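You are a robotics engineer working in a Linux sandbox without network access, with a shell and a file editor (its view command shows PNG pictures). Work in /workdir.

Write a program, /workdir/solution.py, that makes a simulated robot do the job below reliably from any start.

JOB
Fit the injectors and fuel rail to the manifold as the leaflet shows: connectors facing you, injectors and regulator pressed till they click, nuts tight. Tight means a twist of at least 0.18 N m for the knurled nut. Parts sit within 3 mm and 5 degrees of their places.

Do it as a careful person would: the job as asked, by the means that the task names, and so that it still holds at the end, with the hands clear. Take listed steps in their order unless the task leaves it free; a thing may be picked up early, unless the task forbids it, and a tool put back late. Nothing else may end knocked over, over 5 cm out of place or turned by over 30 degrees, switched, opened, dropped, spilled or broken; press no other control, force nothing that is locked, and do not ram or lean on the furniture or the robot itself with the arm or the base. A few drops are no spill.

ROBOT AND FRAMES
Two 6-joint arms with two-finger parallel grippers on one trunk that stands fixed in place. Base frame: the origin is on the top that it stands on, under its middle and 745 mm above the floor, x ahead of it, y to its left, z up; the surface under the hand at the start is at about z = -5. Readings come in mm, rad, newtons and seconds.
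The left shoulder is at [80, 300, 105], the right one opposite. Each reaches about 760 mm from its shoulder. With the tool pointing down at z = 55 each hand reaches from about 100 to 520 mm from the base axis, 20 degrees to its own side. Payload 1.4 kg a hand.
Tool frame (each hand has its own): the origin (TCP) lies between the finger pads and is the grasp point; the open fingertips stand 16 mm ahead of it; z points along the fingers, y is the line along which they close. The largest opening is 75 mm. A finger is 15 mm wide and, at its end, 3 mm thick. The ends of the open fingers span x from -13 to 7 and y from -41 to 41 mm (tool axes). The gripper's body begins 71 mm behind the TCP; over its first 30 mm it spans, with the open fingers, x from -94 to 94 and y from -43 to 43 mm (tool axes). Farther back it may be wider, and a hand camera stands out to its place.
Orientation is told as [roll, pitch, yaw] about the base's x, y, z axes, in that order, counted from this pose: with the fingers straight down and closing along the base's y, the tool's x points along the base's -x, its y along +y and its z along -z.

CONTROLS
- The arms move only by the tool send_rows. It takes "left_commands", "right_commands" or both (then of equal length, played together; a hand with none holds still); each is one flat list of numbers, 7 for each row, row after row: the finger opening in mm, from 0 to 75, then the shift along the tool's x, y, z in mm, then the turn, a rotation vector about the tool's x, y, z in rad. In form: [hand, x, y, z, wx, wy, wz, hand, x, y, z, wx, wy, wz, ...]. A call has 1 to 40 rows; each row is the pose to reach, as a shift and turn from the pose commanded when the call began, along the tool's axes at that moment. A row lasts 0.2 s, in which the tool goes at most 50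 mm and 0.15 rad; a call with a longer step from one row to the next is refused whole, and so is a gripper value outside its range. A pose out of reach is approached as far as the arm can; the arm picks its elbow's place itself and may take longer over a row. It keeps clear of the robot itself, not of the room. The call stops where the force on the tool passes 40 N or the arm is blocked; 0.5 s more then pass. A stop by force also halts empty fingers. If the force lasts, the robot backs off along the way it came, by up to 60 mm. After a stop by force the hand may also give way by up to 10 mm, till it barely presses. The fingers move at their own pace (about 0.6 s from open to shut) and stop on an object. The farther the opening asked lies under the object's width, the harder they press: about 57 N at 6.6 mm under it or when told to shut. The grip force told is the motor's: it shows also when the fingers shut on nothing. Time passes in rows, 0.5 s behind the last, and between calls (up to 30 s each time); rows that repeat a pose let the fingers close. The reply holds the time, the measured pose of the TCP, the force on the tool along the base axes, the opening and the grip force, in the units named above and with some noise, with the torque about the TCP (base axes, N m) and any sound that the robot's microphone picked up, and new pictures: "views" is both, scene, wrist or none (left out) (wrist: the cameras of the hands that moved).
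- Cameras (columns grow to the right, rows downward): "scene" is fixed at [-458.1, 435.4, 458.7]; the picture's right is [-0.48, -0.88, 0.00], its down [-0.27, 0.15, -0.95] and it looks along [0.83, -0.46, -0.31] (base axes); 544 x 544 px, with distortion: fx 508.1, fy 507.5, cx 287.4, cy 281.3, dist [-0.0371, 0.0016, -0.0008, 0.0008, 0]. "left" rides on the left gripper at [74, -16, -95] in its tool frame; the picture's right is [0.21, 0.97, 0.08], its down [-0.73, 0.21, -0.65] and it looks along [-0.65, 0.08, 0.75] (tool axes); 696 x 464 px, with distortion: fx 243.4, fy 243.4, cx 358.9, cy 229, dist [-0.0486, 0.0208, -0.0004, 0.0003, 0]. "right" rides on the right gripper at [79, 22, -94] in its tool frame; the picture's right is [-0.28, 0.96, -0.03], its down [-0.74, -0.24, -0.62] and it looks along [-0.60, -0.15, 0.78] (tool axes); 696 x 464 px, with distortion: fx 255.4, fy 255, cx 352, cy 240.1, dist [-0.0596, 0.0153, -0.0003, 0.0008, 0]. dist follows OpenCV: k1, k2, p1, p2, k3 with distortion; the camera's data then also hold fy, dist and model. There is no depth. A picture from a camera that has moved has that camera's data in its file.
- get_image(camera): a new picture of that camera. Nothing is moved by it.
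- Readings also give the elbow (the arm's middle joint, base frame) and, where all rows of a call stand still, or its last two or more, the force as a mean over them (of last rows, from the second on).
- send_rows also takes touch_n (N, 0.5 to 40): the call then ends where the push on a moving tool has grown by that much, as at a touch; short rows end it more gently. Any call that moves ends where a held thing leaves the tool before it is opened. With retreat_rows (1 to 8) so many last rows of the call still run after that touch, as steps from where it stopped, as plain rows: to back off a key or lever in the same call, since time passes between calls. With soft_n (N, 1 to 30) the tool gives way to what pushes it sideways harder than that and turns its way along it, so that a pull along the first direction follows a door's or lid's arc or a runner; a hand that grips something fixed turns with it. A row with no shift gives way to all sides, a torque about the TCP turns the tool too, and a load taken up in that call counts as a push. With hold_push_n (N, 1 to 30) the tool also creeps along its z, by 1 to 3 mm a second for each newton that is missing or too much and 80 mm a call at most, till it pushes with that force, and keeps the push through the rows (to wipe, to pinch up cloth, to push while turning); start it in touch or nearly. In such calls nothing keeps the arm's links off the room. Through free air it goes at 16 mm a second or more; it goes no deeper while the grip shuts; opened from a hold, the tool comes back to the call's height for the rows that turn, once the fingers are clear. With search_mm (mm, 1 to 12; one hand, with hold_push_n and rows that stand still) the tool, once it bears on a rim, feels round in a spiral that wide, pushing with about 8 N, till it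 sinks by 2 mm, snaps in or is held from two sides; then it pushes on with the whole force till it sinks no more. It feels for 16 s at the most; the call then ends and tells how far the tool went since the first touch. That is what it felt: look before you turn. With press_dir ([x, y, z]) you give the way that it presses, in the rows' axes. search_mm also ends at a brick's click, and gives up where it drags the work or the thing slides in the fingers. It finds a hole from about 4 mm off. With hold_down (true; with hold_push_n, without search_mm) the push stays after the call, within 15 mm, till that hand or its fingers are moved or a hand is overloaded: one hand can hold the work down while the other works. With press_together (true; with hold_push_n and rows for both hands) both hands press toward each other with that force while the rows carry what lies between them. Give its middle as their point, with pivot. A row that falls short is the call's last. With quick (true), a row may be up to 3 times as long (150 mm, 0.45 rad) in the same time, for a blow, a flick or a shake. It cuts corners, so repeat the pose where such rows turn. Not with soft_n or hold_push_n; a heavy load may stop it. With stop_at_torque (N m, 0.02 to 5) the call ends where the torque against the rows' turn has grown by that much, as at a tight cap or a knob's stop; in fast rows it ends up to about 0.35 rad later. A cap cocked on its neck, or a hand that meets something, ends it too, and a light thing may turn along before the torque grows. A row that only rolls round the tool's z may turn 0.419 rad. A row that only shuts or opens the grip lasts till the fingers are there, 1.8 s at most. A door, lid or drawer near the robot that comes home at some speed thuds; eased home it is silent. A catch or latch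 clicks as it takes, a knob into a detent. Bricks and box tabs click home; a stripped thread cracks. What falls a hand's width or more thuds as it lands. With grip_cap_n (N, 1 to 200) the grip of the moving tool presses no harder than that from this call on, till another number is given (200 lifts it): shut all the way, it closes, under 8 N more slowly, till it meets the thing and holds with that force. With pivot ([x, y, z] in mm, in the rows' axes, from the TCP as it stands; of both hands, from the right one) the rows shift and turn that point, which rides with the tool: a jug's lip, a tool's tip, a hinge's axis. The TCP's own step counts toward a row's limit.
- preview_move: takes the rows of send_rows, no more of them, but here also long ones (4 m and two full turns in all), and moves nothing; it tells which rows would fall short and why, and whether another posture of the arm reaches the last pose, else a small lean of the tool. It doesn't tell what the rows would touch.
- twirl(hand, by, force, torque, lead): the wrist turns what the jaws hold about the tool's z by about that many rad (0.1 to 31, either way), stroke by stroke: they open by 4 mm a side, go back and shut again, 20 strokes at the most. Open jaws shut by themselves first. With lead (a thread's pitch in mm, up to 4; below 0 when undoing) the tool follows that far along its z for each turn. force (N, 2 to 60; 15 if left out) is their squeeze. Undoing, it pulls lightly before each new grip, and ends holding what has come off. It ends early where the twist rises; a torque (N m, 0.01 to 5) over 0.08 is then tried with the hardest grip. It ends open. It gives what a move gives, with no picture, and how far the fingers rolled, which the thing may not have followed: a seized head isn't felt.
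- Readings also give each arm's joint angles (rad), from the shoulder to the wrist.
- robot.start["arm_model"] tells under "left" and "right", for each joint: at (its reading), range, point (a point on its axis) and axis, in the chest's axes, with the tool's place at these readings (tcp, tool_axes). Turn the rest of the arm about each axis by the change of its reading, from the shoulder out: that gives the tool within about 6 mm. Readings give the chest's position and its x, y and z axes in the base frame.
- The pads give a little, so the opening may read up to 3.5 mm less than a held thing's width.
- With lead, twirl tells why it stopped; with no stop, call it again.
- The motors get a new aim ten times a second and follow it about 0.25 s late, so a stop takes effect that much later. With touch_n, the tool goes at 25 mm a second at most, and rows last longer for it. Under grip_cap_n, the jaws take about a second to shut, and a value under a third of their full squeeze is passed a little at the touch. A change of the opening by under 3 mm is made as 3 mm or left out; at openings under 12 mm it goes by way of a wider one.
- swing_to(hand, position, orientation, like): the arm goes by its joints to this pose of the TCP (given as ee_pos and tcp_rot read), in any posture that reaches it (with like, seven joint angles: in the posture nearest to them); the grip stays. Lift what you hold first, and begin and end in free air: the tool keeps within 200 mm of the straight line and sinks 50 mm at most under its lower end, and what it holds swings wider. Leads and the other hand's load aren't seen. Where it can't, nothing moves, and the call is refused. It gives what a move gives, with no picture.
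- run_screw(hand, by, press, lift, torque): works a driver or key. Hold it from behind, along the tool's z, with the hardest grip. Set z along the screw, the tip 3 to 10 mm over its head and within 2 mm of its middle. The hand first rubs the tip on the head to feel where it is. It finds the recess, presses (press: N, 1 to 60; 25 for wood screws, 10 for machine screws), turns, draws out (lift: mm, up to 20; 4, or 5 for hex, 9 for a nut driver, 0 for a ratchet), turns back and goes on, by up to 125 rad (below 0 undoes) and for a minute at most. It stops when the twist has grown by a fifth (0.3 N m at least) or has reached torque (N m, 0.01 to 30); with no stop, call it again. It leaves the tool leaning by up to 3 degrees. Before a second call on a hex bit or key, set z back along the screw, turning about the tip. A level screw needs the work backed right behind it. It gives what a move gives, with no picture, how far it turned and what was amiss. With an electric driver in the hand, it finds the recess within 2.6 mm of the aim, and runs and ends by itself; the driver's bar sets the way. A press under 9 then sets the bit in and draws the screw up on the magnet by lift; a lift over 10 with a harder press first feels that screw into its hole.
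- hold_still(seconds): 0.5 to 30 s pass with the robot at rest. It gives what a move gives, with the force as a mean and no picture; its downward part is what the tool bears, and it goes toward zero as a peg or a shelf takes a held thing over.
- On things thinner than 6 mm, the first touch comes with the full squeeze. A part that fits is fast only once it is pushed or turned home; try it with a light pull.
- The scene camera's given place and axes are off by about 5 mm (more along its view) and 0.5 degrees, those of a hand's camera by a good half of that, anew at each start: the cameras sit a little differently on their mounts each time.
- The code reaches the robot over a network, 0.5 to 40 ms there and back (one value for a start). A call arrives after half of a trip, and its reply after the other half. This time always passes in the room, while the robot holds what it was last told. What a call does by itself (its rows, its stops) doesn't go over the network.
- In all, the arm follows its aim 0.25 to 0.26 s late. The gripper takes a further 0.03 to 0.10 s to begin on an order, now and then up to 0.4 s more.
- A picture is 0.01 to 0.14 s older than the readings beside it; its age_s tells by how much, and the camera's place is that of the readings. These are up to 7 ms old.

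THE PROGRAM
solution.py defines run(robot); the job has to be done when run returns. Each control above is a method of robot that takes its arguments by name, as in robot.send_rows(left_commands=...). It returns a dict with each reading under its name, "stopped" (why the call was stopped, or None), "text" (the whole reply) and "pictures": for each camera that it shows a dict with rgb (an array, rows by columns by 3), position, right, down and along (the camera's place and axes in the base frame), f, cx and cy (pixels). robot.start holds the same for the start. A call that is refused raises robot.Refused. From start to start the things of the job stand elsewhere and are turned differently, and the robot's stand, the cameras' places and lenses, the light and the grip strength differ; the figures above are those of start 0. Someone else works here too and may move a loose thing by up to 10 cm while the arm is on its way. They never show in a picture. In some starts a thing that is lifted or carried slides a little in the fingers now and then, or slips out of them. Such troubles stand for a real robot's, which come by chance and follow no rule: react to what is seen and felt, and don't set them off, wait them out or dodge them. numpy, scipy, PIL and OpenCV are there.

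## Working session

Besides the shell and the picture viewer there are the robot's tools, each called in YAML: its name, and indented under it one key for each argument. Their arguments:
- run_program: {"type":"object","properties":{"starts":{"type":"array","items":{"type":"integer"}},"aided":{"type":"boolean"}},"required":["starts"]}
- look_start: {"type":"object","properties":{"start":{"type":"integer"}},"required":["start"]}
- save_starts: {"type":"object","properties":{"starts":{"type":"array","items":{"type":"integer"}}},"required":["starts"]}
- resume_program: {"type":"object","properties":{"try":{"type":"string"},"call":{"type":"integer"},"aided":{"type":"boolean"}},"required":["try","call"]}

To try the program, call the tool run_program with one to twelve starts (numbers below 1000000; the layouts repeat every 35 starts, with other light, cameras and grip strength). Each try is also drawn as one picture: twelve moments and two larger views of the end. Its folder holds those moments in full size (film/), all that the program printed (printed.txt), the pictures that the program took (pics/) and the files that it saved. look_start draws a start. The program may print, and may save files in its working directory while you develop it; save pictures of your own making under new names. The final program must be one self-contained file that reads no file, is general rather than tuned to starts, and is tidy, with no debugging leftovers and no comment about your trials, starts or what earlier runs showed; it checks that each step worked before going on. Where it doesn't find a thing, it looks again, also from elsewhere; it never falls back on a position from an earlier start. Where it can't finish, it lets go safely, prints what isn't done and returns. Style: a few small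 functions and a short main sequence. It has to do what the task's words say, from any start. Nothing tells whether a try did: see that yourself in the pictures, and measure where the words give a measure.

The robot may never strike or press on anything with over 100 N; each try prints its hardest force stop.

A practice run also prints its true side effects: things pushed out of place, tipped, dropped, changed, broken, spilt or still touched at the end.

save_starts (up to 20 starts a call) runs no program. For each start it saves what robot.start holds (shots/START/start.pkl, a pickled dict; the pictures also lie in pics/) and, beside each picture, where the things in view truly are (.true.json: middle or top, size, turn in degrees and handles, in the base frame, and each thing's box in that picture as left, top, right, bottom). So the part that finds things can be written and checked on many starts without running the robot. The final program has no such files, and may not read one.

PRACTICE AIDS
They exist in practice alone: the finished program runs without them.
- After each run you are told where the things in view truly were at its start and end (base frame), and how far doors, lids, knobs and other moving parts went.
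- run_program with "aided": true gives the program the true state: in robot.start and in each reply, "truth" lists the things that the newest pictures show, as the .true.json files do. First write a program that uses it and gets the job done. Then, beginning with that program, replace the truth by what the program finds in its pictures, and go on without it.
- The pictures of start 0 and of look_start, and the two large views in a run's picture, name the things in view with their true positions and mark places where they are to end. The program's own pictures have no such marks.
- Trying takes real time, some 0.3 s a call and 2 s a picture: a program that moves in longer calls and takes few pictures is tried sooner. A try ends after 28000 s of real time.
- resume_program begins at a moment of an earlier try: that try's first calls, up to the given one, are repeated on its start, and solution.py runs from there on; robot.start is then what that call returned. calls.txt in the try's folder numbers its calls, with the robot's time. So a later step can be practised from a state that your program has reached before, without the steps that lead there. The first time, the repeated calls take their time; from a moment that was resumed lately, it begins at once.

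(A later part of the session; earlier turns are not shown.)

```bash
cd /workdir && cat src/h_find.py src/i_move.py
```

```text
# ---------------------------------------------------------------- finding things

def bench_grid(z, step=2.0, near=None):
    """Points at height z over the whole bench, or round one place."""
    x, y = ((44, 740), (-640, 640)) if near is None else near[:2, None] + [-150, 150]
    return np.stack(np.meshgrid(np.arange(*x, step), np.arange(*y, step), [z], indexing="ij"), -1)[:, :, 0]


def plan_view(pictures, layer, points, steep=3):
    """The mean of a layer of the pictures at the points; views from close above count most."""
    total, weights = 0, 1e-9
    for picture in pictures:
        away = norm(points - picture.eye)
        weight = picture.read(picture.unhidden, points) * np.maximum((picture.eye[2] - points[..., 2]) / away, 0.05) ** steep * (250 / away) ** 2
        total, weights = total + weight * picture.read(layer(picture), points), weights + weight
    return (total / (weights + 0.01)).astype(np.float32)


def summits(values, points, count, apart=5):
    """The points at which the values have their highest local maxima."""
    tops = np.argwhere(values >= cv2.dilate(values, np.ones((2 * apart + 1,) * 2)))
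    tops = tops[np.argsort(-values[tuple(tops.T)])[:count]]
    return points[tuple(tops.T)]


def best_views(pictures, t, points, count, screens=()):
    """The pictures that show most of the points (in t's frame) from nearest."""
    points, merits = apply(t, points), []
    for picture in pictures:
        shown = picture.shows(points)
        for screen in screens:
            shown &= ~screen.hides(picture.eye, points)
        merits.append((shown / np.maximum(norm(points - picture.eye), 150)).sum())
    return [pictures[k] for k in np.argsort(merits)[::-1][:count] if merits[k] > 0]


def holes(pictures, z, count):
    """The places at height z that look most like dark holes in something light."""
    grid = bench_grid(z)
    light = plan_view(pictures, lambda picture: picture.lab[..., 0].copy(), grid)
    depth = cv2.GaussianBlur(cv2.morphologyEx(light, cv2.MORPH_CLOSE, np.ones((1, 9))), (0, 0), 0.8)
    depth = np.minimum(depth, cv2.GaussianBlur(cv2.morphologyEx(light, cv2.MORPH_CLOSE, np.ones((9, 1))), (0, 0), 0.8))
    return summits(depth - cv2.GaussianBlur(light, (0, 0), 0.8), grid, count)


def facing(left, right, z):
    """An upright pose midway between two points, with y toward the first."""
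    y = unit(left - right)
    return pose([*(left + right)[:2] / 2, z], np.c_[np.cross(y, Z), y, Z])


def find_manifold(pictures):
    """The manifold's pose and the scale of all parts."""
    spots, guesses = holes(pictures, BLOCK_HEIGHT - 2, 40), []
    for left, right in itertools.permutations(spots, 2):
        for i, j in itertools.combinations(range(4), 2):
            scale = norm(left - right) / (PORTS[i][1] - PORTS[j][1])
            if abs(scale - 1) < 0.13 and unit(left - right)[1] > 0.3:
                t = facing(left, right, scale * BLOCK_HEIGHT) @ pose([0, -scale * (PORTS[i][1] + PORTS[j][1]) / 2, 0])
                miss = norm(apply(t, np.c_[PORTS, [-2] * 4] * scale)[:, None] - spots).min(1)
                guesses.append((np.minimum(miss, 6).sum(), t, scale))
    found = []
    for _, t, scale in sorted(guesses, key=lambda guess: guess[0]):
        if len(found) < 25 and all(abs(t - other).max() > 5 and support < 0.39 for other, support, _ in found):
            views = best_views(pictures, t, np.c_[PORTS, [0] * 4], 8)
            twists = np.c_[leeway(t, [2, 2, 1.5], [0.002, 0.002, 0.015]), [0, 0, 0, 0, 0, 0, 0.015]]
            t, support, growth = fit(MANIFOLD.moved(scale=scale), t, views, twists, tries=40)
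            found.append((t, support, scale * growth))
    return max(found, key=lambda one: one[1], default=(None, 0, 1))


def find_rail(pictures, shape, scale, screens):
    spots, found = holes(pictures, 10.5 * scale, 40), []
    for left, right in itertools.permutations(spots, 2):
        if abs(norm(left - right) - 152 * scale) < 4:
            t = facing(left, right, 0) @ pose([-26 * scale, 0, 0])
            views = best_views(pictures, t, np.c_[PORTS, [30] * 4], 6, screens)
            found.append(fit(shape, t, views, leeway(t, [2, 2, 2], [0.01, 0.04, 0.015]), screens, tries=24)[:2])
    return sorted(found, key=lambda one: -one[1])


def balance_colours(arms, pictures, manifold, scale):
    """Sets each camera's gains so that the block's top looks grey."""
    spots = apply(manifold, scale * np.array([[x, y, 0] for x in (-15, 5, 33) for y in (-140, -100, -55, 0, 55, 100, 140)]))
    for arm in arms:
        seen = [p.read(p.rgb, spots[p.shows(spots) & (unit(p.eye - spots)[:, 2] > 0.5)].reshape(1, -1, 3))[0]
                for p in pictures if p.arm is arm and (p.shows(spots) & (unit(p.eye - spots)[:, 2] > 0.5)).any()]
        grey = np.median(np.vstack(seen), axis=0)
        arm.gains = (grey.mean() / grey).astype(np.float32)


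def robust_fit(terms, values, scales):
    """Linear coefficients that heed the values less the farther they lie off, and how much each was heeded."""
    trust = np.ones(len(values))
    for scale in np.geomspace(*scales, 20):
        coefficients = np.linalg.lstsq(terms * trust[:, None], values * trust, rcond=None)[0]
        trust = 1 / (1 + ((values - terms @ coefficients) / scale) ** 2)
    return coefficients, trust


def find_leaflet(points, manifold):
    """The easel behind the manifold, from the points seen on its face."""
    frame = pose(manifold[:3, 3] * [1, 1, 0], manifold[:3, :3])
    points = apply(inverse(frame), points)
    points = points[(abs(points - [260, 0, 190]) < [160, 450, 140]).all(1)]
    if len(points) < 40:
        return Shape()
    face, trust = robust_fit(np.c_[points[:, 1:], np.ones(len(points))], points[:, 0], (30, 2))
    sides = np.percentile(points[trust > 0.5, 1], [0.3, 99.7]) + [-28, 28]
    return hull(*[[face @ [y, z, 1] + behind, y, z] for y in sides for z, behind in ((0, -6), (0, 215), (295, -6), (295, 40))]).moved(frame)


def find_neighbours(pictures):
    """Walls a little beyond the bench's sides, where other things stand."""
    def blueness(picture):
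        rgb = np.log(cv2.blur(picture.rgb * picture.arm.gains, (5, 5)) + 8)
        return rgb[..., 2] - rgb[..., 0]

    grid = bench_grid(0, 6.0)[15:]
    blue = plan_view(pictures, blueness, grid)
    bench = cv2.morphologyEx(np.uint8(blue > 0.45 * np.median(blue[:30, 40:-40])), cv2.MORPH_OPEN, np.ones((5, 5)))
    rows, walls = bench.any(1), Shape()
    for side in (-1, 1):
        ends = np.where(bench, side * grid[..., 1], 0).max(1)[rows]
        (slope, y), _ = robust_fit(np.c_[grid[rows, 0, 0], np.ones(len(ends))], ends, (60, 6))
        walls += hull(*[[x, side * (slope * x + y + out), z] for x in (140, 900) for out in (12, 400) for z in (0, 295)])
    return walls


def ramp(values, low, high):
    return np.clip((values - low) / (high - low), 0, 1)


@functools.lru_cache(maxsize=150)
def tint_layer(picture, tint):
    """The logarithm of how well each pixel has the tint."""
    rgb = cv2.GaussianBlur(picture.rgb * picture.arm.gains / 255, (0, 0), 0.8)
    light, red, yellow = cv2.split(cv2.cvtColor(np.minimum(rgb, 1), cv2.COLOR_RGB2Lab))
    if tint == "green":
        share = ramp(-red, 10, 18) * ramp(yellow, -2, 6) * ramp(yellow - red, 16, 28)
    elif tint == "dark":
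        share = ramp(rgb[..., 2] / np.median(rgb[..., 2][picture.unhidden > 0]), 0.9, 0.6)
    else:
        share = ramp(yellow + red / 2, 4, 14) * ramp(red, -18, -10)
        share = np.maximum(share, ramp(picture.lab[..., 0], 85, 95)) if tint == "brass" else share
    return np.log(0.08 + 0.92 * share) - np.log(0.08)


def tint_at(pictures, tint, points, steep=0):
    """From 0 to 1: whether all the pictures show the tint at the points."""
    return np.maximum(np.exp(plan_view(pictures, lambda picture: tint_layer(picture, tint), points, steep)) - 1, 0) * 0.08 / 0.92


class Kind:
    """A kind of thing: its shape, the tint of some of its solids, and the ways in which it rests on the bench."""

    def __init__(self, name, count, shape, tint, support, tilts, tinted=slice(None), round_=False):
        self.name, self.count, self.shape, self.tint, self.support, self.round = name, count, shape, tint, support, round_
        self.skin = shape.skin(2.5)
        self.radius = norm(self.skin - (self.skin.min(0) + self.skin.max(0)) / 2).max()
        coloured = Shape(shape.solids[tinted])
        spots = np.random.default_rng(0).uniform(self.skin.min(0) - 8, self.skin.max(0) + 8, (4000, 3))
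        depth = coloured.distance(spots)
        self.inside, self.outside = spots[depth < -1][:40], spots[(depth > 3) & (depth < 7)][:40]
        self.middle = spots[depth < 0].mean(0)
        self.girth = norm((self.inside - self.middle)[:, :2]).mean()
        self.rests = [pose([0, 0, -(self.skin @ axes[2]).min()], axes) for axes in spin(np.reshape(tilts, (-1, 3)))]

    def leeway(self, t, shift, tumbled):
        """Twists by which a resting or tumbled thing may be off a guess."""
        swing, middle = min(0.06, 1.6 / self.radius) * shift, apply(t, [self.middle])[0]
        twists = leeway(t, [shift, shift, shift if tumbled else 1], [swing if tumbled else 0.015] * 2 + [swing], middle)
        return np.c_[twists, leeway(t, 0, [0, 0, 0.08 * shift], axes=t[:3, :3])] if self.name == "injector" else twists

    def likeness(self, poses, pictures):
        """How well the tint fills the thing at each pose, less how far it spills over."""
        share = tint_at(pictures, self.tint, apply(poses, np.vstack([self.inside, self.outside])))
        return share[:, :len(self.inside)].mean(1) - 0.8 * share[:, len(self.inside):].mean(1)


def make_kinds(scale):
    upright, lying = [0, 0, 0], [np.pi / 2, 0, 0]
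    stands = [Kind(name, 1, box(-np.array(size) * scale / 2, np.array(size) * scale / 2), "warm", 0.6, [upright, lying])
              for name, size in STAND_SIZES.items()]
    kinds = [Kind("rail", 1, RAIL.moved(scale=scale), None, 0.42, upright),
             Kind("seal", 4, SEAL.moved(scale=scale), "green", 0.6, upright, round_=True),
             *stands,
             Kind("injector", 4, INJECTOR.moved(scale=scale), "warm", 0.42, [lying, np.negative(lying)], slice(2, None)),
             Kind("regulator", 1, REGULATOR.moved(scale=scale), "brass", 0.33, [1.82, 0, 0], slice(1, None), round_=True),
             Kind("nut", 2, NUT.moved(scale=scale), "brass", 0.58, upright, slice(1), round_=True),
             Kind("spacer", 2, SPACER.moved(scale=scale), "dark", 0.45, upright, round_=True)]
    return {kind.name: kind for kind in kinds}


def guess_poses(kind, spot, pictures, tumbled, rng):
    """A few different poses near a spot that suit the tints in the pictures."""
    poses = pose(axes=about(Z, rng.uniform(-np.pi, np.pi, 900))) @ np.array(kind.rests)[rng.integers(len(kind.rests), size=900)]
    free = np.array([1, 1, 0, 0, 0, 1.0])
    if tumbled:
        poses, free = pose(axes=Rotation.random(2500, random_state=rng).as_matrix()), np.ones(6)
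    middles = poses @ pose(kind.middle)
    middles[:, :3, 3] += (spot + rng.normal(size=(len(poses), 3)) * (1 + kind.radius / 10) - middles[:, :3, 3]) * free[:3]
    likeness, chosen = kind.likeness(middles @ pose(-kind.middle), pictures), []
    for k in np.argsort(-likeness)[:600 if kind.round else 200]:
        turns = [middles[k, :3, :3].T @ other[:3, :3] for other in chosen]
        if len(chosen) < (12 if tumbled or kind.round else 5) and all(turn[2, 2] < 0.92 if kind.round else np.trace(turn) < 2.7 for turn in turns):
            chosen.append(middles[k])
    middles = np.array(chosen)
    for size in (1, 0.7, 0.5, 0.3):
        twists = rng.normal(size=(50, len(middles), 6)) * np.repeat([4, 0 if kind.round else min(0.25, 6 / kind.radius)], 3) * free * size
        twists[0] = 0
        tried = nudge(middles, twists)
        likeness = kind.likeness((tried @ pose(-kind.middle)).reshape(-1, 4, 4), pictures).reshape(50, -1)
        middles = tried[likeness.argmax(0), np.arange(len(middles))]
    return (middles @ pose(-kind.middle))[likeness.max(0) > max(0.7 * likeness.max(), 0.3)]


def tinted_spots(kind, pictures, solid, tumbled, near):
    """Places outside the known things where the kind's tint stands out, the likeliest first."""
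    levels = {tuple(np.percentile(apply(rest, kind.inside)[:, 2], [20, 50, 80]).round()) for rest in kind.rests}
    spots = []
    for heights in [(z - 6, z + 6) for z in (16, 30, 44, 58)] if tumbled else levels:
        grid = bench_grid(np.mean(heights), 4.0, near)
        share = np.prod([tint_at(pictures, kind.tint, grid * [1, 1, 0] + z * Z, steep=2) for z in heights], axis=0)
        share = np.float32(share ** (1 / len(heights)) * (solid.gap(grid, 6) > 5))
        share = cv2.GaussianBlur(share, (0, 0), kind.girth / 7) - 0.6 * cv2.GaussianBlur(share, (0, 0), kind.girth / 2.5)
        spots += list(summits(share, np.dstack([grid, share]), 40, 3))
    spots.sort(key=lambda spot: -spot[3])
    return [spot[:3] for k, spot in enumerate(spots)
            if spot[3] > max(0.04, 0.2 * spots[0][3]) and all(norm(spot - other) > 9 for other in spots[:k])]


def merit(kind, t, support, pictures):
    """About 1 for a true sighting, and under 0.6 for a false one."""
    return support / kind.support * (min(1, kind.likeness(t[None], pictures)[0] / 0.55) if kind.tint else 1)


def sightings(kind, pictures, screens, wanted, least, tumbled=False, near=None):
    """Poses of up to so many things of a kind that have the least merit and are apart from the screens."""
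    solid, found, rng, effort = sum(screens, Shape()), [], np.random.default_rng(int(100 * least)), 0
    for spot in tinted_spots(kind, pictures, solid, tumbled, near):
        if len(found) == wanted or effort > 70 or solid.gap(spot, 6) < 5:
            continue
        views, fits = best_views(pictures, pose(spot), 12 * circle(4), 7, screens), [(0, None)]
        for t in guess_poses(kind, spot, views, tumbled, rng) if views else []:
            t, support, _ = fit(kind.shape, t, views, kind.leeway(t, 2.5, tumbled), screens, 24, 6)
            effort += 1
            if solid.gap(apply(t, kind.skin), 1).min() > -5:
                fits.append((merit(kind, t, support, views), t))
        worth, t = max(fits, key=lambda one: one[0])
        if worth > .45: log('  ', kind.name, spot, '%.2f' % worth)  # DBG
        if worth > least:
            found.append(t)
            solid += kind.shape.moved(t)
    return found


# ---------------------------------------------------------------- keeping clear

LEVERS = np.array([400, 450, 400, 230, 180, 130])


@functools.lru_cache(maxsize=None)
def hand_balls(opening):
    """Points on the gripper, each with the room that it needs."""
    coarse, fine = FINGER.skin(9), FINGER.skin(3)
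    finger = np.vstack([fine[fine[:, 2] > -10], coarse[coarse[:, 2] <= -10]]) + [0, opening / 2, 0]
    points = np.vstack([finger, finger * [1, -1, 1], PALM.skin(14)])
    return np.c_[points, np.clip(0.05 * (norm(points - 16 * Z) - 20), 0, 5)]


def balls(arm, q, opening, load=np.zeros((0, 3))):
    """Centres and radii of balls that cover a load, the hand, its camera and, last, the arm."""
    tool, joints, axes = arm.links(q)
    camera = np.c_[np.linspace([-20, 0, -125], apply(arm.mount, [-12 * Z])[0], 5), [10, 10, 10, 12, 20]]
    hand = np.vstack([np.c_[load, np.zeros(len(load))], hand_balls(round(opening)), camera])
    shoulder, elbow, wrist, centre = np.moveaxis(joints[..., 1:5, :], -2, 0)
    links = [centre - 58 * arm.side * axes[..., 4, :], wrist, 0.75 * wrist + 0.25 * elbow, 0.45 * wrist + 0.55 * elbow,
             elbow, 0.7 * elbow + 0.3 * shoulder]
    centres = np.concatenate([apply(tool, hand[:, :3]), np.stack(links, -2)], -2)
    return apply(arm.trim @ arm.foot, centres), np.r_[hand[:, 3], 40, 40, 42, 50, 60, 42]


def arm_shape(arm, q):
    """The room that an arm takes up, with some to spare."""
    centres, radii = balls(arm, q, arm.opening)
    ball = np.vstack([circle(8), 0.6 * circle(4) + 0.9 * Z, 0.6 * circle(4) - 0.9 * Z])
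    shape = fingers(round(arm.width)) + PALM + (arm.part.kind.shape.moved(arm.grip) if arm.part else Shape())
    return shape.moved(arm.tool_at(q)) + Shape([centre + 1.25 * radius * ball for centre, radius in zip(centres[-11:], radii[-11:])])


def clearance(arm, q, opening, solid, load=np.zeros((0, 3)), most=25):
    """For each posture, how far the arm stays from the solid and from its own upper arm, and how far above the bench."""
    centres, radii = balls(arm, q, opening, load)
    gaps = np.concatenate([solid.gap(centres[:, :-11], most + 5), solid.gap(centres[:, -11:], most + 60)], 1) - radii
    shoulder, elbow = np.moveaxis(arm.links(q)[1][:, 1:3, None], 1, 0)
    ahead, way = centres[:, -7::-12] - shoulder, unit(elbow - shoulder)
    own = norm(ahead - np.clip((ahead * way).sum(-1), 0, UPPER_ARM)[..., None] * way) - 62
    return np.minimum(gaps.min(1), own.min(1)), (centres[..., 2] - radii).min(1)


def route(arm, goal, opening, solid, load):
    """Postures by which the arm gets to a goal, keeping the more clear the farther it is from both ends."""
    ends, rng = np.array([arm.joints, goal]), np.random.default_rng(0)
    end_gaps, end_heights = clearance(arm, ends, opening, solid, load)

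    def free(q):
        away = np.maximum(norm((q[:, None] - ends) * LEVERS) - 50, 0)
        gaps, heights = clearance(arm, q, opening, solid, load)
        return ((gaps >= np.minimum(22, (np.minimum(0.7 * end_gaps - 0.5, np.minimum(end_gaps - 0.5, 10)) + 0.12 * away).min(1)))
                & (heights >= np.minimum(85, (end_heights - 8 + 0.25 * away).min(1))))

    centres = np.vstack([ends, ends.mean(0)])
    rises = np.zeros((3, 6))
    rises[:, 1:3] = np.linalg.pinv(arm.jacobian(centres, arm.forward(centres)[:, :3, 3])[:, :3, 1:3], rcond=0.08)[..., 2]
    for spread in (0.0004, 0.0015, 0.003):
        nodes = (centres + rng.uniform(20, 260, (25, 3, 1)) * (rises + spread * rng.normal(size=(25, 3, 6)))).reshape(-1, 6)
        nodes = np.clip(np.vstack([nodes, PARK]), *(arm.limits.T + arm.errors[:6] + [[0.03], [-0.03]]))
        nodes = np.vstack([ends, nodes[free(nodes)]])
        lengths, tested = norm((nodes[:, None] - nodes) * LEVERS) + 60, set()
        while len(tested) < 150 and (before := dijkstra(lengths, indices=0, return_predecessors=True)[1])[1] >= 0:
            path = [1]
            while path[0]:
                path.insert(0, before[path[0]])
            for a, b in set(itertools.pairwise(path)) - tested:
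                tested.add((a, b))
                if not free(np.linspace(nodes[a], nodes[b], int(lengths[a, b] / 16))).all():
                    lengths[a, b] = lengths[b, a] = 0
                    break
            else:
                return nodes[path[1:]]
    raise Mishap(f"the {arm.name} arm finds no free way")


def viewpoint(arm, points, solid, screens, other_eyes=(), seed=0):
    """A posture from which the arm's camera sees the points well, from another side than the other eyes."""
    rng, middle, count = np.random.default_rng(seed), points.mean(0), 30000
    ways = unit(rng.normal(size=(count, 3)) * [1, 1, 0.6] + 0.9 * Z)
    distances = rng.uniform(150, 300, count) + 0.3 * norm(points - middle).max()
    right = unit(np.cross(ways, rng.normal(size=(count, 3))))
    axes = np.stack([right, np.cross(right, ways), -ways], -1) @ spin(rng.normal(size=(count, 3)) * [0.12, 0.25, 0] - 0.3 * X)
    q = arm.joints_for(pose(middle + distances[:, None] * ways, axes) @ inverse(arm.mount))
    costs = distances / 120 + norm((q - arm.joints) * LEVERS) / 1200
    for eye in other_eyes:
        costs += 2 * (ways @ unit(eye - middle)) ** 2
    order = np.flatnonzero((arm.margin(q) > 0.05) & (ways[:, 2] > 0.3))
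    order = order[np.argsort(costs[order])]
    for batch in np.array_split(order[:2000], 10):
        gaps, heights = clearance(arm, q[batch], arm.opening, solid) if len(batch) else (0, 0)
        batch = batch[(gaps >= 25) & (heights > 50)][:25] if len(batch) else batch
        if len(batch):
            eyes = middle + distances[batch, None] * ways[batch]
            hidden = [sum(screens, Shape()).hides(eye, points).mean() for eye in eyes]
            return q[batch[np.argmin(costs[batch] + 3 * np.array(hidden))]]
    return None
```

```bash
cd /workdir && cat src/j_bench.py src/k_grip.py
```

```text
# ---------------------------------------------------------------- what stands where

class Thing:
    def __init__(self, kind, t):
        self.kind, self.pose, self.fitted = kind, t, False

    @property
    def shape(self):
        return self.kind.shape.moved(self.pose)

    @property
    def middle(self):
        return apply(self.pose, [self.kind.middle])[0]


class Bench:
    """The arms, and all that is known of the things round them."""

    def __init__(self, arms):
        pictures = survey(arms)
        points = calibrate(arms, pictures)
        self.arms, self.things = arms, []
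        self.manifold, support, self.scale = find_manifold(pictures)
        if support < 0.3:
            raise Mishap("the manifold was not found")
        balance_colours(arms, pictures, self.manifold, self.scale)
        self.kinds, self.block = make_kinds(self.scale), MANIFOLD.moved(scale=self.scale)
        self.fixed = [self.block.moved(self.manifold), find_leaflet(points, self.manifold), find_neighbours(pictures), TRUNK]
        self.take_stock(pictures)
        for p in pictures: keep(p, 'cal')  # DBG

    def site(self, at, z):
        """The pose at a place of the manifold's drawing."""
        return self.manifold @ pose(self.scale * np.array([*at, z]))

    def other(self, arm):
        return self.arms[arm is self.arms[0]]

    def screens(self, *but):
        held = [arm.part for arm in self.arms]
        return self.fixed + [thing.shape for thing in self.things if thing not in [*but, *held]]

    def solid(self, arm, *but):
        """All that an arm has to keep clear of."""
        return sum(self.screens(*but), arm_shape(self.other(arm), self.other(arm).joints))

    def take_stock(self, pictures, near=None):
        """Looks for the things that are missing: first for clear sightings, then for fainter and tumbled ones."""
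        for least, tumbled in (0.8, False), (0.7, False), (0.68, True), (0.6, False), (0.58, True):
            for kind in self.kinds.values():
                wanted = kind.count - sum(thing.kind is kind for thing in self.things)
                if wanted and kind.name == "rail":
                    self.things += [Thing(kind, t) for t, support in find_rail(pictures, kind.shape, self.scale, self.screens())[:1]
                                    if support > least * kind.support]
                elif wanted:
                    self.things += [Thing(kind, t) for t in sightings(kind, pictures, self.screens(), wanted, least, tumbled, near)]
        log('stock', *[f'{t.kind.name}{t.middle.round()}' for t in self.things])  # DBG

    def travel(self, arm, goal, opening=None):
        """Takes an arm and its load to a posture, round whatever is in the way."""
        arm.trim, arm.bias = np.eye(4), arm.bias * bool(arm.part)
        if not arm.aim_known:
            arm.recall_aim()
        load = apply(arm.grip, arm.part.kind.shape.skin(7)) if arm.part else np.zeros((0, 3))
        postures = route(arm, goal, max(arm.width, opening or 0), self.solid(arm), load)
        log('  travel', arm.name, len(postures), goal)  # DBG
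        arm.glide(arm.motors_for(postures) + arm.bias, speed=30 if arm.part else 40, rest=1, opening=opening)

    def park(self, arm):
        if norm((arm.aim - PARK) * LEVERS) > 30:
            self.travel(arm, arm.true_joints(PARK, 0))

    def view(self, arm, points, but=(), other_eyes=(), seed=0):
        """Has an arm take a picture of the points, if it can get a sight of them. Returns a list."""
        solid = self.solid(arm)
        goal = viewpoint(arm, points, solid, [self.solid(arm, *but) if but else solid], other_eyes, seed)
        if goal is None:
            return []
        self.travel(arm, goal)
        return [arm.look()]

    def register(self, picture):
        """Corrects a picture's pose, and for now its arm's, by where it shows the manifold."""
        other = self.other(picture.arm)
        screens = self.screens()[len(self.fixed):] + [arm_shape(other, other.joints)]
        twists = leeway(self.manifold, 1.0, 0.004, picture.eye)
        seen, support, _ = fit(self.block, self.manifold, [picture], twists, screens, 16, 6)
        log('    register', picture.arm.name, '%.2f' % support, twist_between(picture.tool, self.manifold @ inverse(seen) @ picture.tool) * [1, 1, 1, 1e3, 1e3, 1e3])  # DBG
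        if support > 0.25:
            picture.arm.trim = self.manifold @ inverse(seen) @ picture.arm.trim
            picture.locate()
        return picture

    def refit(self, thing, pictures, shift=2.0, tumbled=False):
        """Brings a thing's pose up to date, and tells whether the pictures show it near there."""
        screens = self.screens(thing)
        t, support, _ = fit(thing.kind.shape, thing.pose, pictures, thing.kind.leeway(thing.pose, shift, tumbled), screens, 40, 12)
        worth = merit(thing.kind, t, support, pictures)
        log('    refit', thing.kind.name, '%.2f %.2f' % (support, worth), twist_between(thing.pose, t) * [1, 1, 1, 57, 57, 57])  # DBG
        snap('refit', thing.kind, t, pictures, screens)  # DBG
        if worth > 0.45:
            thing.pose = t
        return worth > 0.45

    def find_again(self, thing):
        """Forgets a thing that is not where it was, and looks for it nearby and then everywhere."""
        self.things.remove(thing)
        count, place, pictures = len(self.things), thing.middle * [1, 1, 0], []
        for arm in sorted(self.arms, key=lambda arm: norm(arm.base - place)):
            self.park(self.other(arm))
            for seed in range(3):
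                pictures += self.view(arm, place + 10 * Z + 100 * circle(12), other_eyes=[p.eye for p in pictures], seed=seed)
            self.take_stock(pictures, place)
            if len(self.things) > count:
                return
        raise Mishap(f"a {thing.kind.name} is lost")


# ---------------------------------------------------------------- taking and carrying

# Holds of each kind: the point gripped, how far ahead of the TCP it lies, the width there and a cost.
HOLDS = {"seal": [((0, 0, 5.5), 16, 20, 0)],
         "spacer": [((0, 0, 54), 8, 18.8, 0)],
         "injector": [((0, 0, 78), 11, 12, 0), ((0, 0, 28), 11, 19, 0.7)],
         "nut": [((0, 0, 5.5), 16, 25.6, 0)],
         "regulator": [((0, 0, 37.5), 9, 31.4, 0), ((0, 0, 41), 10, 31.4, 0.3), ((0, 0, 27), 6, 40, 1.5)],
         "rail": [((0, y, 23), 8, 17.6, abs(y + 10) / 30) for y in (-10, 15, -35)]}
SQUEEZE = {"seal": 4, "spacer": 35, "injector": 45, "nut": 25, "regulator": 45, "rail": 200}
PITCHES, YAWS, HOVER = np.radians(np.arange(-112.5, 113, 7.5)), np.radians(np.arange(0, 360, 7.5)), 40


class Grips:
    """All the tool poses, in a thing's own frame, in which the fingers may close on it: by hold, pitch and yaw."""

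    def __init__(self, kind, scale):
        points, depths, widths, costs = map(np.array, zip(*HOLDS[kind.name]))
        turns = pose(axes=about(Z, YAWS) @ about(Y, PITCHES[:, None]) @ DOWN)
        self.tools = pose(scale * points)[:, None, None] @ turns @ pose(-depths[:, None] * Z - 0.5 * X)[:, None, None]
        self.widths = scale * widths
        self.openings = self.widths + 12
        fits = [kind.shape.gap(apply(tools, hand_balls(round(width + 1.5))[:, :3]), 1).min(-1) > 0
                for tools, width in zip(self.tools, self.widths)]
        flat = kind.name in ("seal", "nut", "rail")
        self.costs = np.where(fits, costs[:, None, None] + (3 if flat else 0.4) * PITCHES[:, None] ** 2, np.inf)


grips_for = functools.lru_cache(maxsize=None)(Grips)


def tool_costs(arm, tools, opening, solid, lift, wanted=True):
    """How awkward it is to come down to each tool pose from so far above; infinite where it can't be done."""
    q = arm.joints_for(shifted(tools, np.array([0, 0.2, 0.55, 1]).reshape(-1, *[1] * (tools.ndim - 1)) * lift * Z))
    margins = arm.margin(q).min(0)
    lowest = apply(tools, np.vstack((fingers(round(opening)) + PALM).solids))[..., 2].min(-1)
    costs = np.where((margins > 0.025) & (lowest > -0.5) & wanted, 4 * np.maximum(0.2 - margins, 0), np.inf)
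    costs += 2 * np.nan_to_num(np.maximum(0.7 - q[0, ..., 2], 0))
    for level in q:
        for batch in np.array_split(np.argwhere(np.isfinite(costs)), 1 + np.isfinite(costs).sum() // 300):
            if len(batch):
                gaps, heights = clearance(arm, level[tuple(batch.T)], opening, solid, most=6)
                costs[tuple(batch.T)] += np.where((gaps > 0.8) & (heights > -0.6), 0.04 * np.maximum(6 - gaps, 0) ** 2, np.inf)
    return costs


def yaw_costs(kind, exact):
    """The cost of putting a thing down turned about its axis, by yaw at taking and yaw at putting."""
    turns = abs((YAWS - YAWS[:, None] + np.pi) % (2 * np.pi) - np.pi)
    return 0 * turns if kind.round else np.where(turns < 0.01, 0, np.inf) if exact else 0.3 * turns


class Transfer:
    """The ways in which one arm can take a thing from where it lies."""

    def __init__(self, bench, arm, thing, start):
        self.arm, self.kind, self.grips = arm, thing.kind, grips_for(thing.kind, bench.scale)
        other = bench.other(arm)
        self.solid = sum(bench.screens(thing), arm_shape(other, other.true_joints(PARK, 0)))
        self.taking = self.costs(start, HOVER, np.isfinite(self.grips.costs)) + self.grips.costs

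    def costs(self, t, lift, wanted):
        tools = t @ self.grips.tools
        wanted = wanted & (abs(tools[..., 2, 1]) < 0.45)
        return 4 * abs(tools[..., 2, 1]) + [tool_costs(self.arm, tools[k], opening, self.solid, lift, wanted[k])
                                            for k, opening in enumerate(self.grips.openings)]

    def to(self, place, lift, exact):
        """The cheapest way to a place: cost, arm, number of the hold, tool in the thing's frame, and the thing's pose there."""
        turning = yaw_costs(self.kind, exact)
        putting = self.costs(place, lift, np.isfinite((self.taking[..., None] + turning).min(-2)))
        total = self.taking[..., None] + turning + putting[..., None, :]
        hold, pitch, taken, put = np.unravel_index(total.argmin(), total.shape)
        tools = self.grips.tools[hold, pitch]
        return total.min(), self.arm, hold, tools[taken], place @ tools[put] @ inverse(tools[taken])


def cheapest(transfers, place, lift, exact):
    return min((transfer.to(place, lift, exact) for transfer in transfers), key=lambda way: way[0])


def free_places(bench, thing, rng):
    """Resting poses on the bench with room round them, the roomiest and handiest first."""
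    spots = rng.uniform([150, -420, 0], [420, 420, 0], (600, 3))
    rests = np.array(thing.kind.rests)[rng.integers(len(thing.kind.rests), size=600)]
    places = pose(spots, about(Z, rng.uniform(-np.pi, np.pi, 600))) @ rests
    room = sum(bench.screens(thing), Shape()).gap(apply(places, thing.kind.shape.skin(10)), 50).min(1)
    return places[[k for k in np.argsort(abs(spots[:, 1]) / 12 - room) if room[k] > 12]]


def plan(bench, thing, place, lift, rng):
    """A way to the place or, failing that, to a spot on the bench from which there is one. Tells which it is."""
    transfers, exact = [Transfer(bench, arm, thing, thing.pose) for arm in bench.arms], thing.kind.name == "rail"
    best = cheapest(transfers, place, lift, exact) if place is not None else (np.inf,)
    least, direct, tried = best[0] - 2.5, True, 0
    for spot in free_places(bench, thing, rng)[:60] if least > 1.5 else []:
        there = cheapest(transfers, spot, HOVER, True)
        if there[0] < least:
            on = [Transfer(bench, arm, thing, there[4]) for arm in bench.arms] if place is not None else []
            cost, tried = there[0] + (min(cheapest(on, place, lift, exact)[0], 20) if on else 0), tried + 1
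            if cost < least:
                least, best, direct = cost, there, False
            if tried >= (6 if least < 20 else 20):
                break
    if np.isinf(best[0]):
        raise Mishap(f"no hand can take the {thing.kind.name}")
    log('plan', thing.kind.name, thing.middle, 'direct' if direct else 'relay', '%.2f' % best[0], best[1].name, 'hold', best[2], 'pitch %.0f' % np.degrees(np.arctan2(best[3][2, 0], -best[3][2, 2])), best[4][:3, 3])  # DBG
    return direct, *best[1:]


class Moved(Mishap):
    """A thing is not where it was."""


def take(bench, arm, thing, hold, tool, lift=HOVER):
    """Looks at a thing from just above it, grips it and lifts it."""
    grips, expected = grips_for(thing.kind, bench.scale), thing.pose
    bench.park(bench.other(arm))
    bench.travel(arm, arm.joints_for(shifted(thing.pose @ tool, HOVER * Z)), grips.openings[hold])
    if not bench.refit(thing, [arm.look()]):
        raise Moved(f"the {thing.kind.name} is gone")
    if norm((thing.pose @ tool - expected @ tool)[:3, 3]) > 5:
        raise Mishap(f"the {thing.kind.name} has shifted")
    arm.settle(shifted(thing.pose @ tool, 14 * Z), 1.5)
    arm.settle(thing.pose @ tool, 1.2, tries=3, speed=5)
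    arm.set_jaws(0, SQUEEZE[thing.kind.name])
    log('  grip', thing.kind.name, 'width', arm.width, 'of %.1f' % grips.widths[hold], arm.reply[arm.name + '_finger_force'], 'off', (inverse(thing.pose @ tool) @ arm.tool)[:3, 3])  # DBG
    if not -7 < arm.width - grips.widths[hold] < 3:
        arm.set_jaws(grips.openings[hold])
        arm.trace(shifted(arm.tool, HOVER * Z))
        raise Mishap(f"the fingers missed the {thing.kind.name}")
    slid = (inverse(arm.tool) @ thing.pose @ tool)[:3, 3] * [1, 0, 1]
    arm.part, arm.grip = thing, shifted(inverse(tool), slid)
    if lift:
        arm.trace(shifted(arm.tool, lift * Z), speed=10)


def let_go(arm, lift=HOVER):
    arm.part.pose, arm.part = arm.tool @ arm.grip, None
    arm.trace(arm.tool)
    arm.set_jaws(arm.width + 13)
    arm.bias = np.zeros(6)
    arm.trace(shifted(arm.tool, lift * Z), speed=10)


def sight(bench, arm, slide=2.5):
    """Measures with both cameras how a thing that is held over the manifold sits in the hand."""
    kind, pictures = arm.part.kind, [bench.register(hand.look()) for hand in bench.arms]
    screens = bench.screens() + [(fingers(round(arm.width)) + PALM).moved(arm.tool)]
    t, pads = arm.tool @ arm.grip, apply(arm.tool, [10 * Z])[0]
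    twists = leeway(t, [slide, 0.8, slide], [0.012, 0.025 * slide, 0.012], pads, arm.tool[:3, :3])
    t, support, _ = fit(kind.shape, t, pictures, twists, screens, 60, 12)
    log('    sight', kind.name, '%.2f' % support, (twist_between(arm.tool @ arm.grip, t).reshape(2, 3) @ arm.tool[:3, :3] * [[1], [57]]).ravel())  # DBG
    snap('sight', kind, t, pictures, screens)  # DBG
    if support > 0.4 * kind.support:
        arm.grip = inverse(arm.tool) @ t


def bring(bench, thing, place, lift, rng):
    """Carries a thing to so far above a place, by way of the bench if need be. Returns the arm and the pose to reach."""
    for _ in range(4):
        direct, arm, hold, tool, goal = plan(bench, thing, place, lift, rng)
        take(bench, arm, thing, hold, tool)
        bench.travel(arm, arm.joints_for(shifted(goal @ tool, (lift if direct else HOVER) * Z)))
        if direct:
            return arm, goal
        arm.settle(shifted(goal @ inverse(arm.grip), 8 * Z), 2)
        arm.trace(shifted(goal @ inverse(arm.grip), -1.5 * Z), speed=3)
        let_go(arm)
        thing.pose = goal
        if place is None:
            return arm, goal
    raise Mishap(f"the {thing.kind.name} can't be brought to its place")
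```

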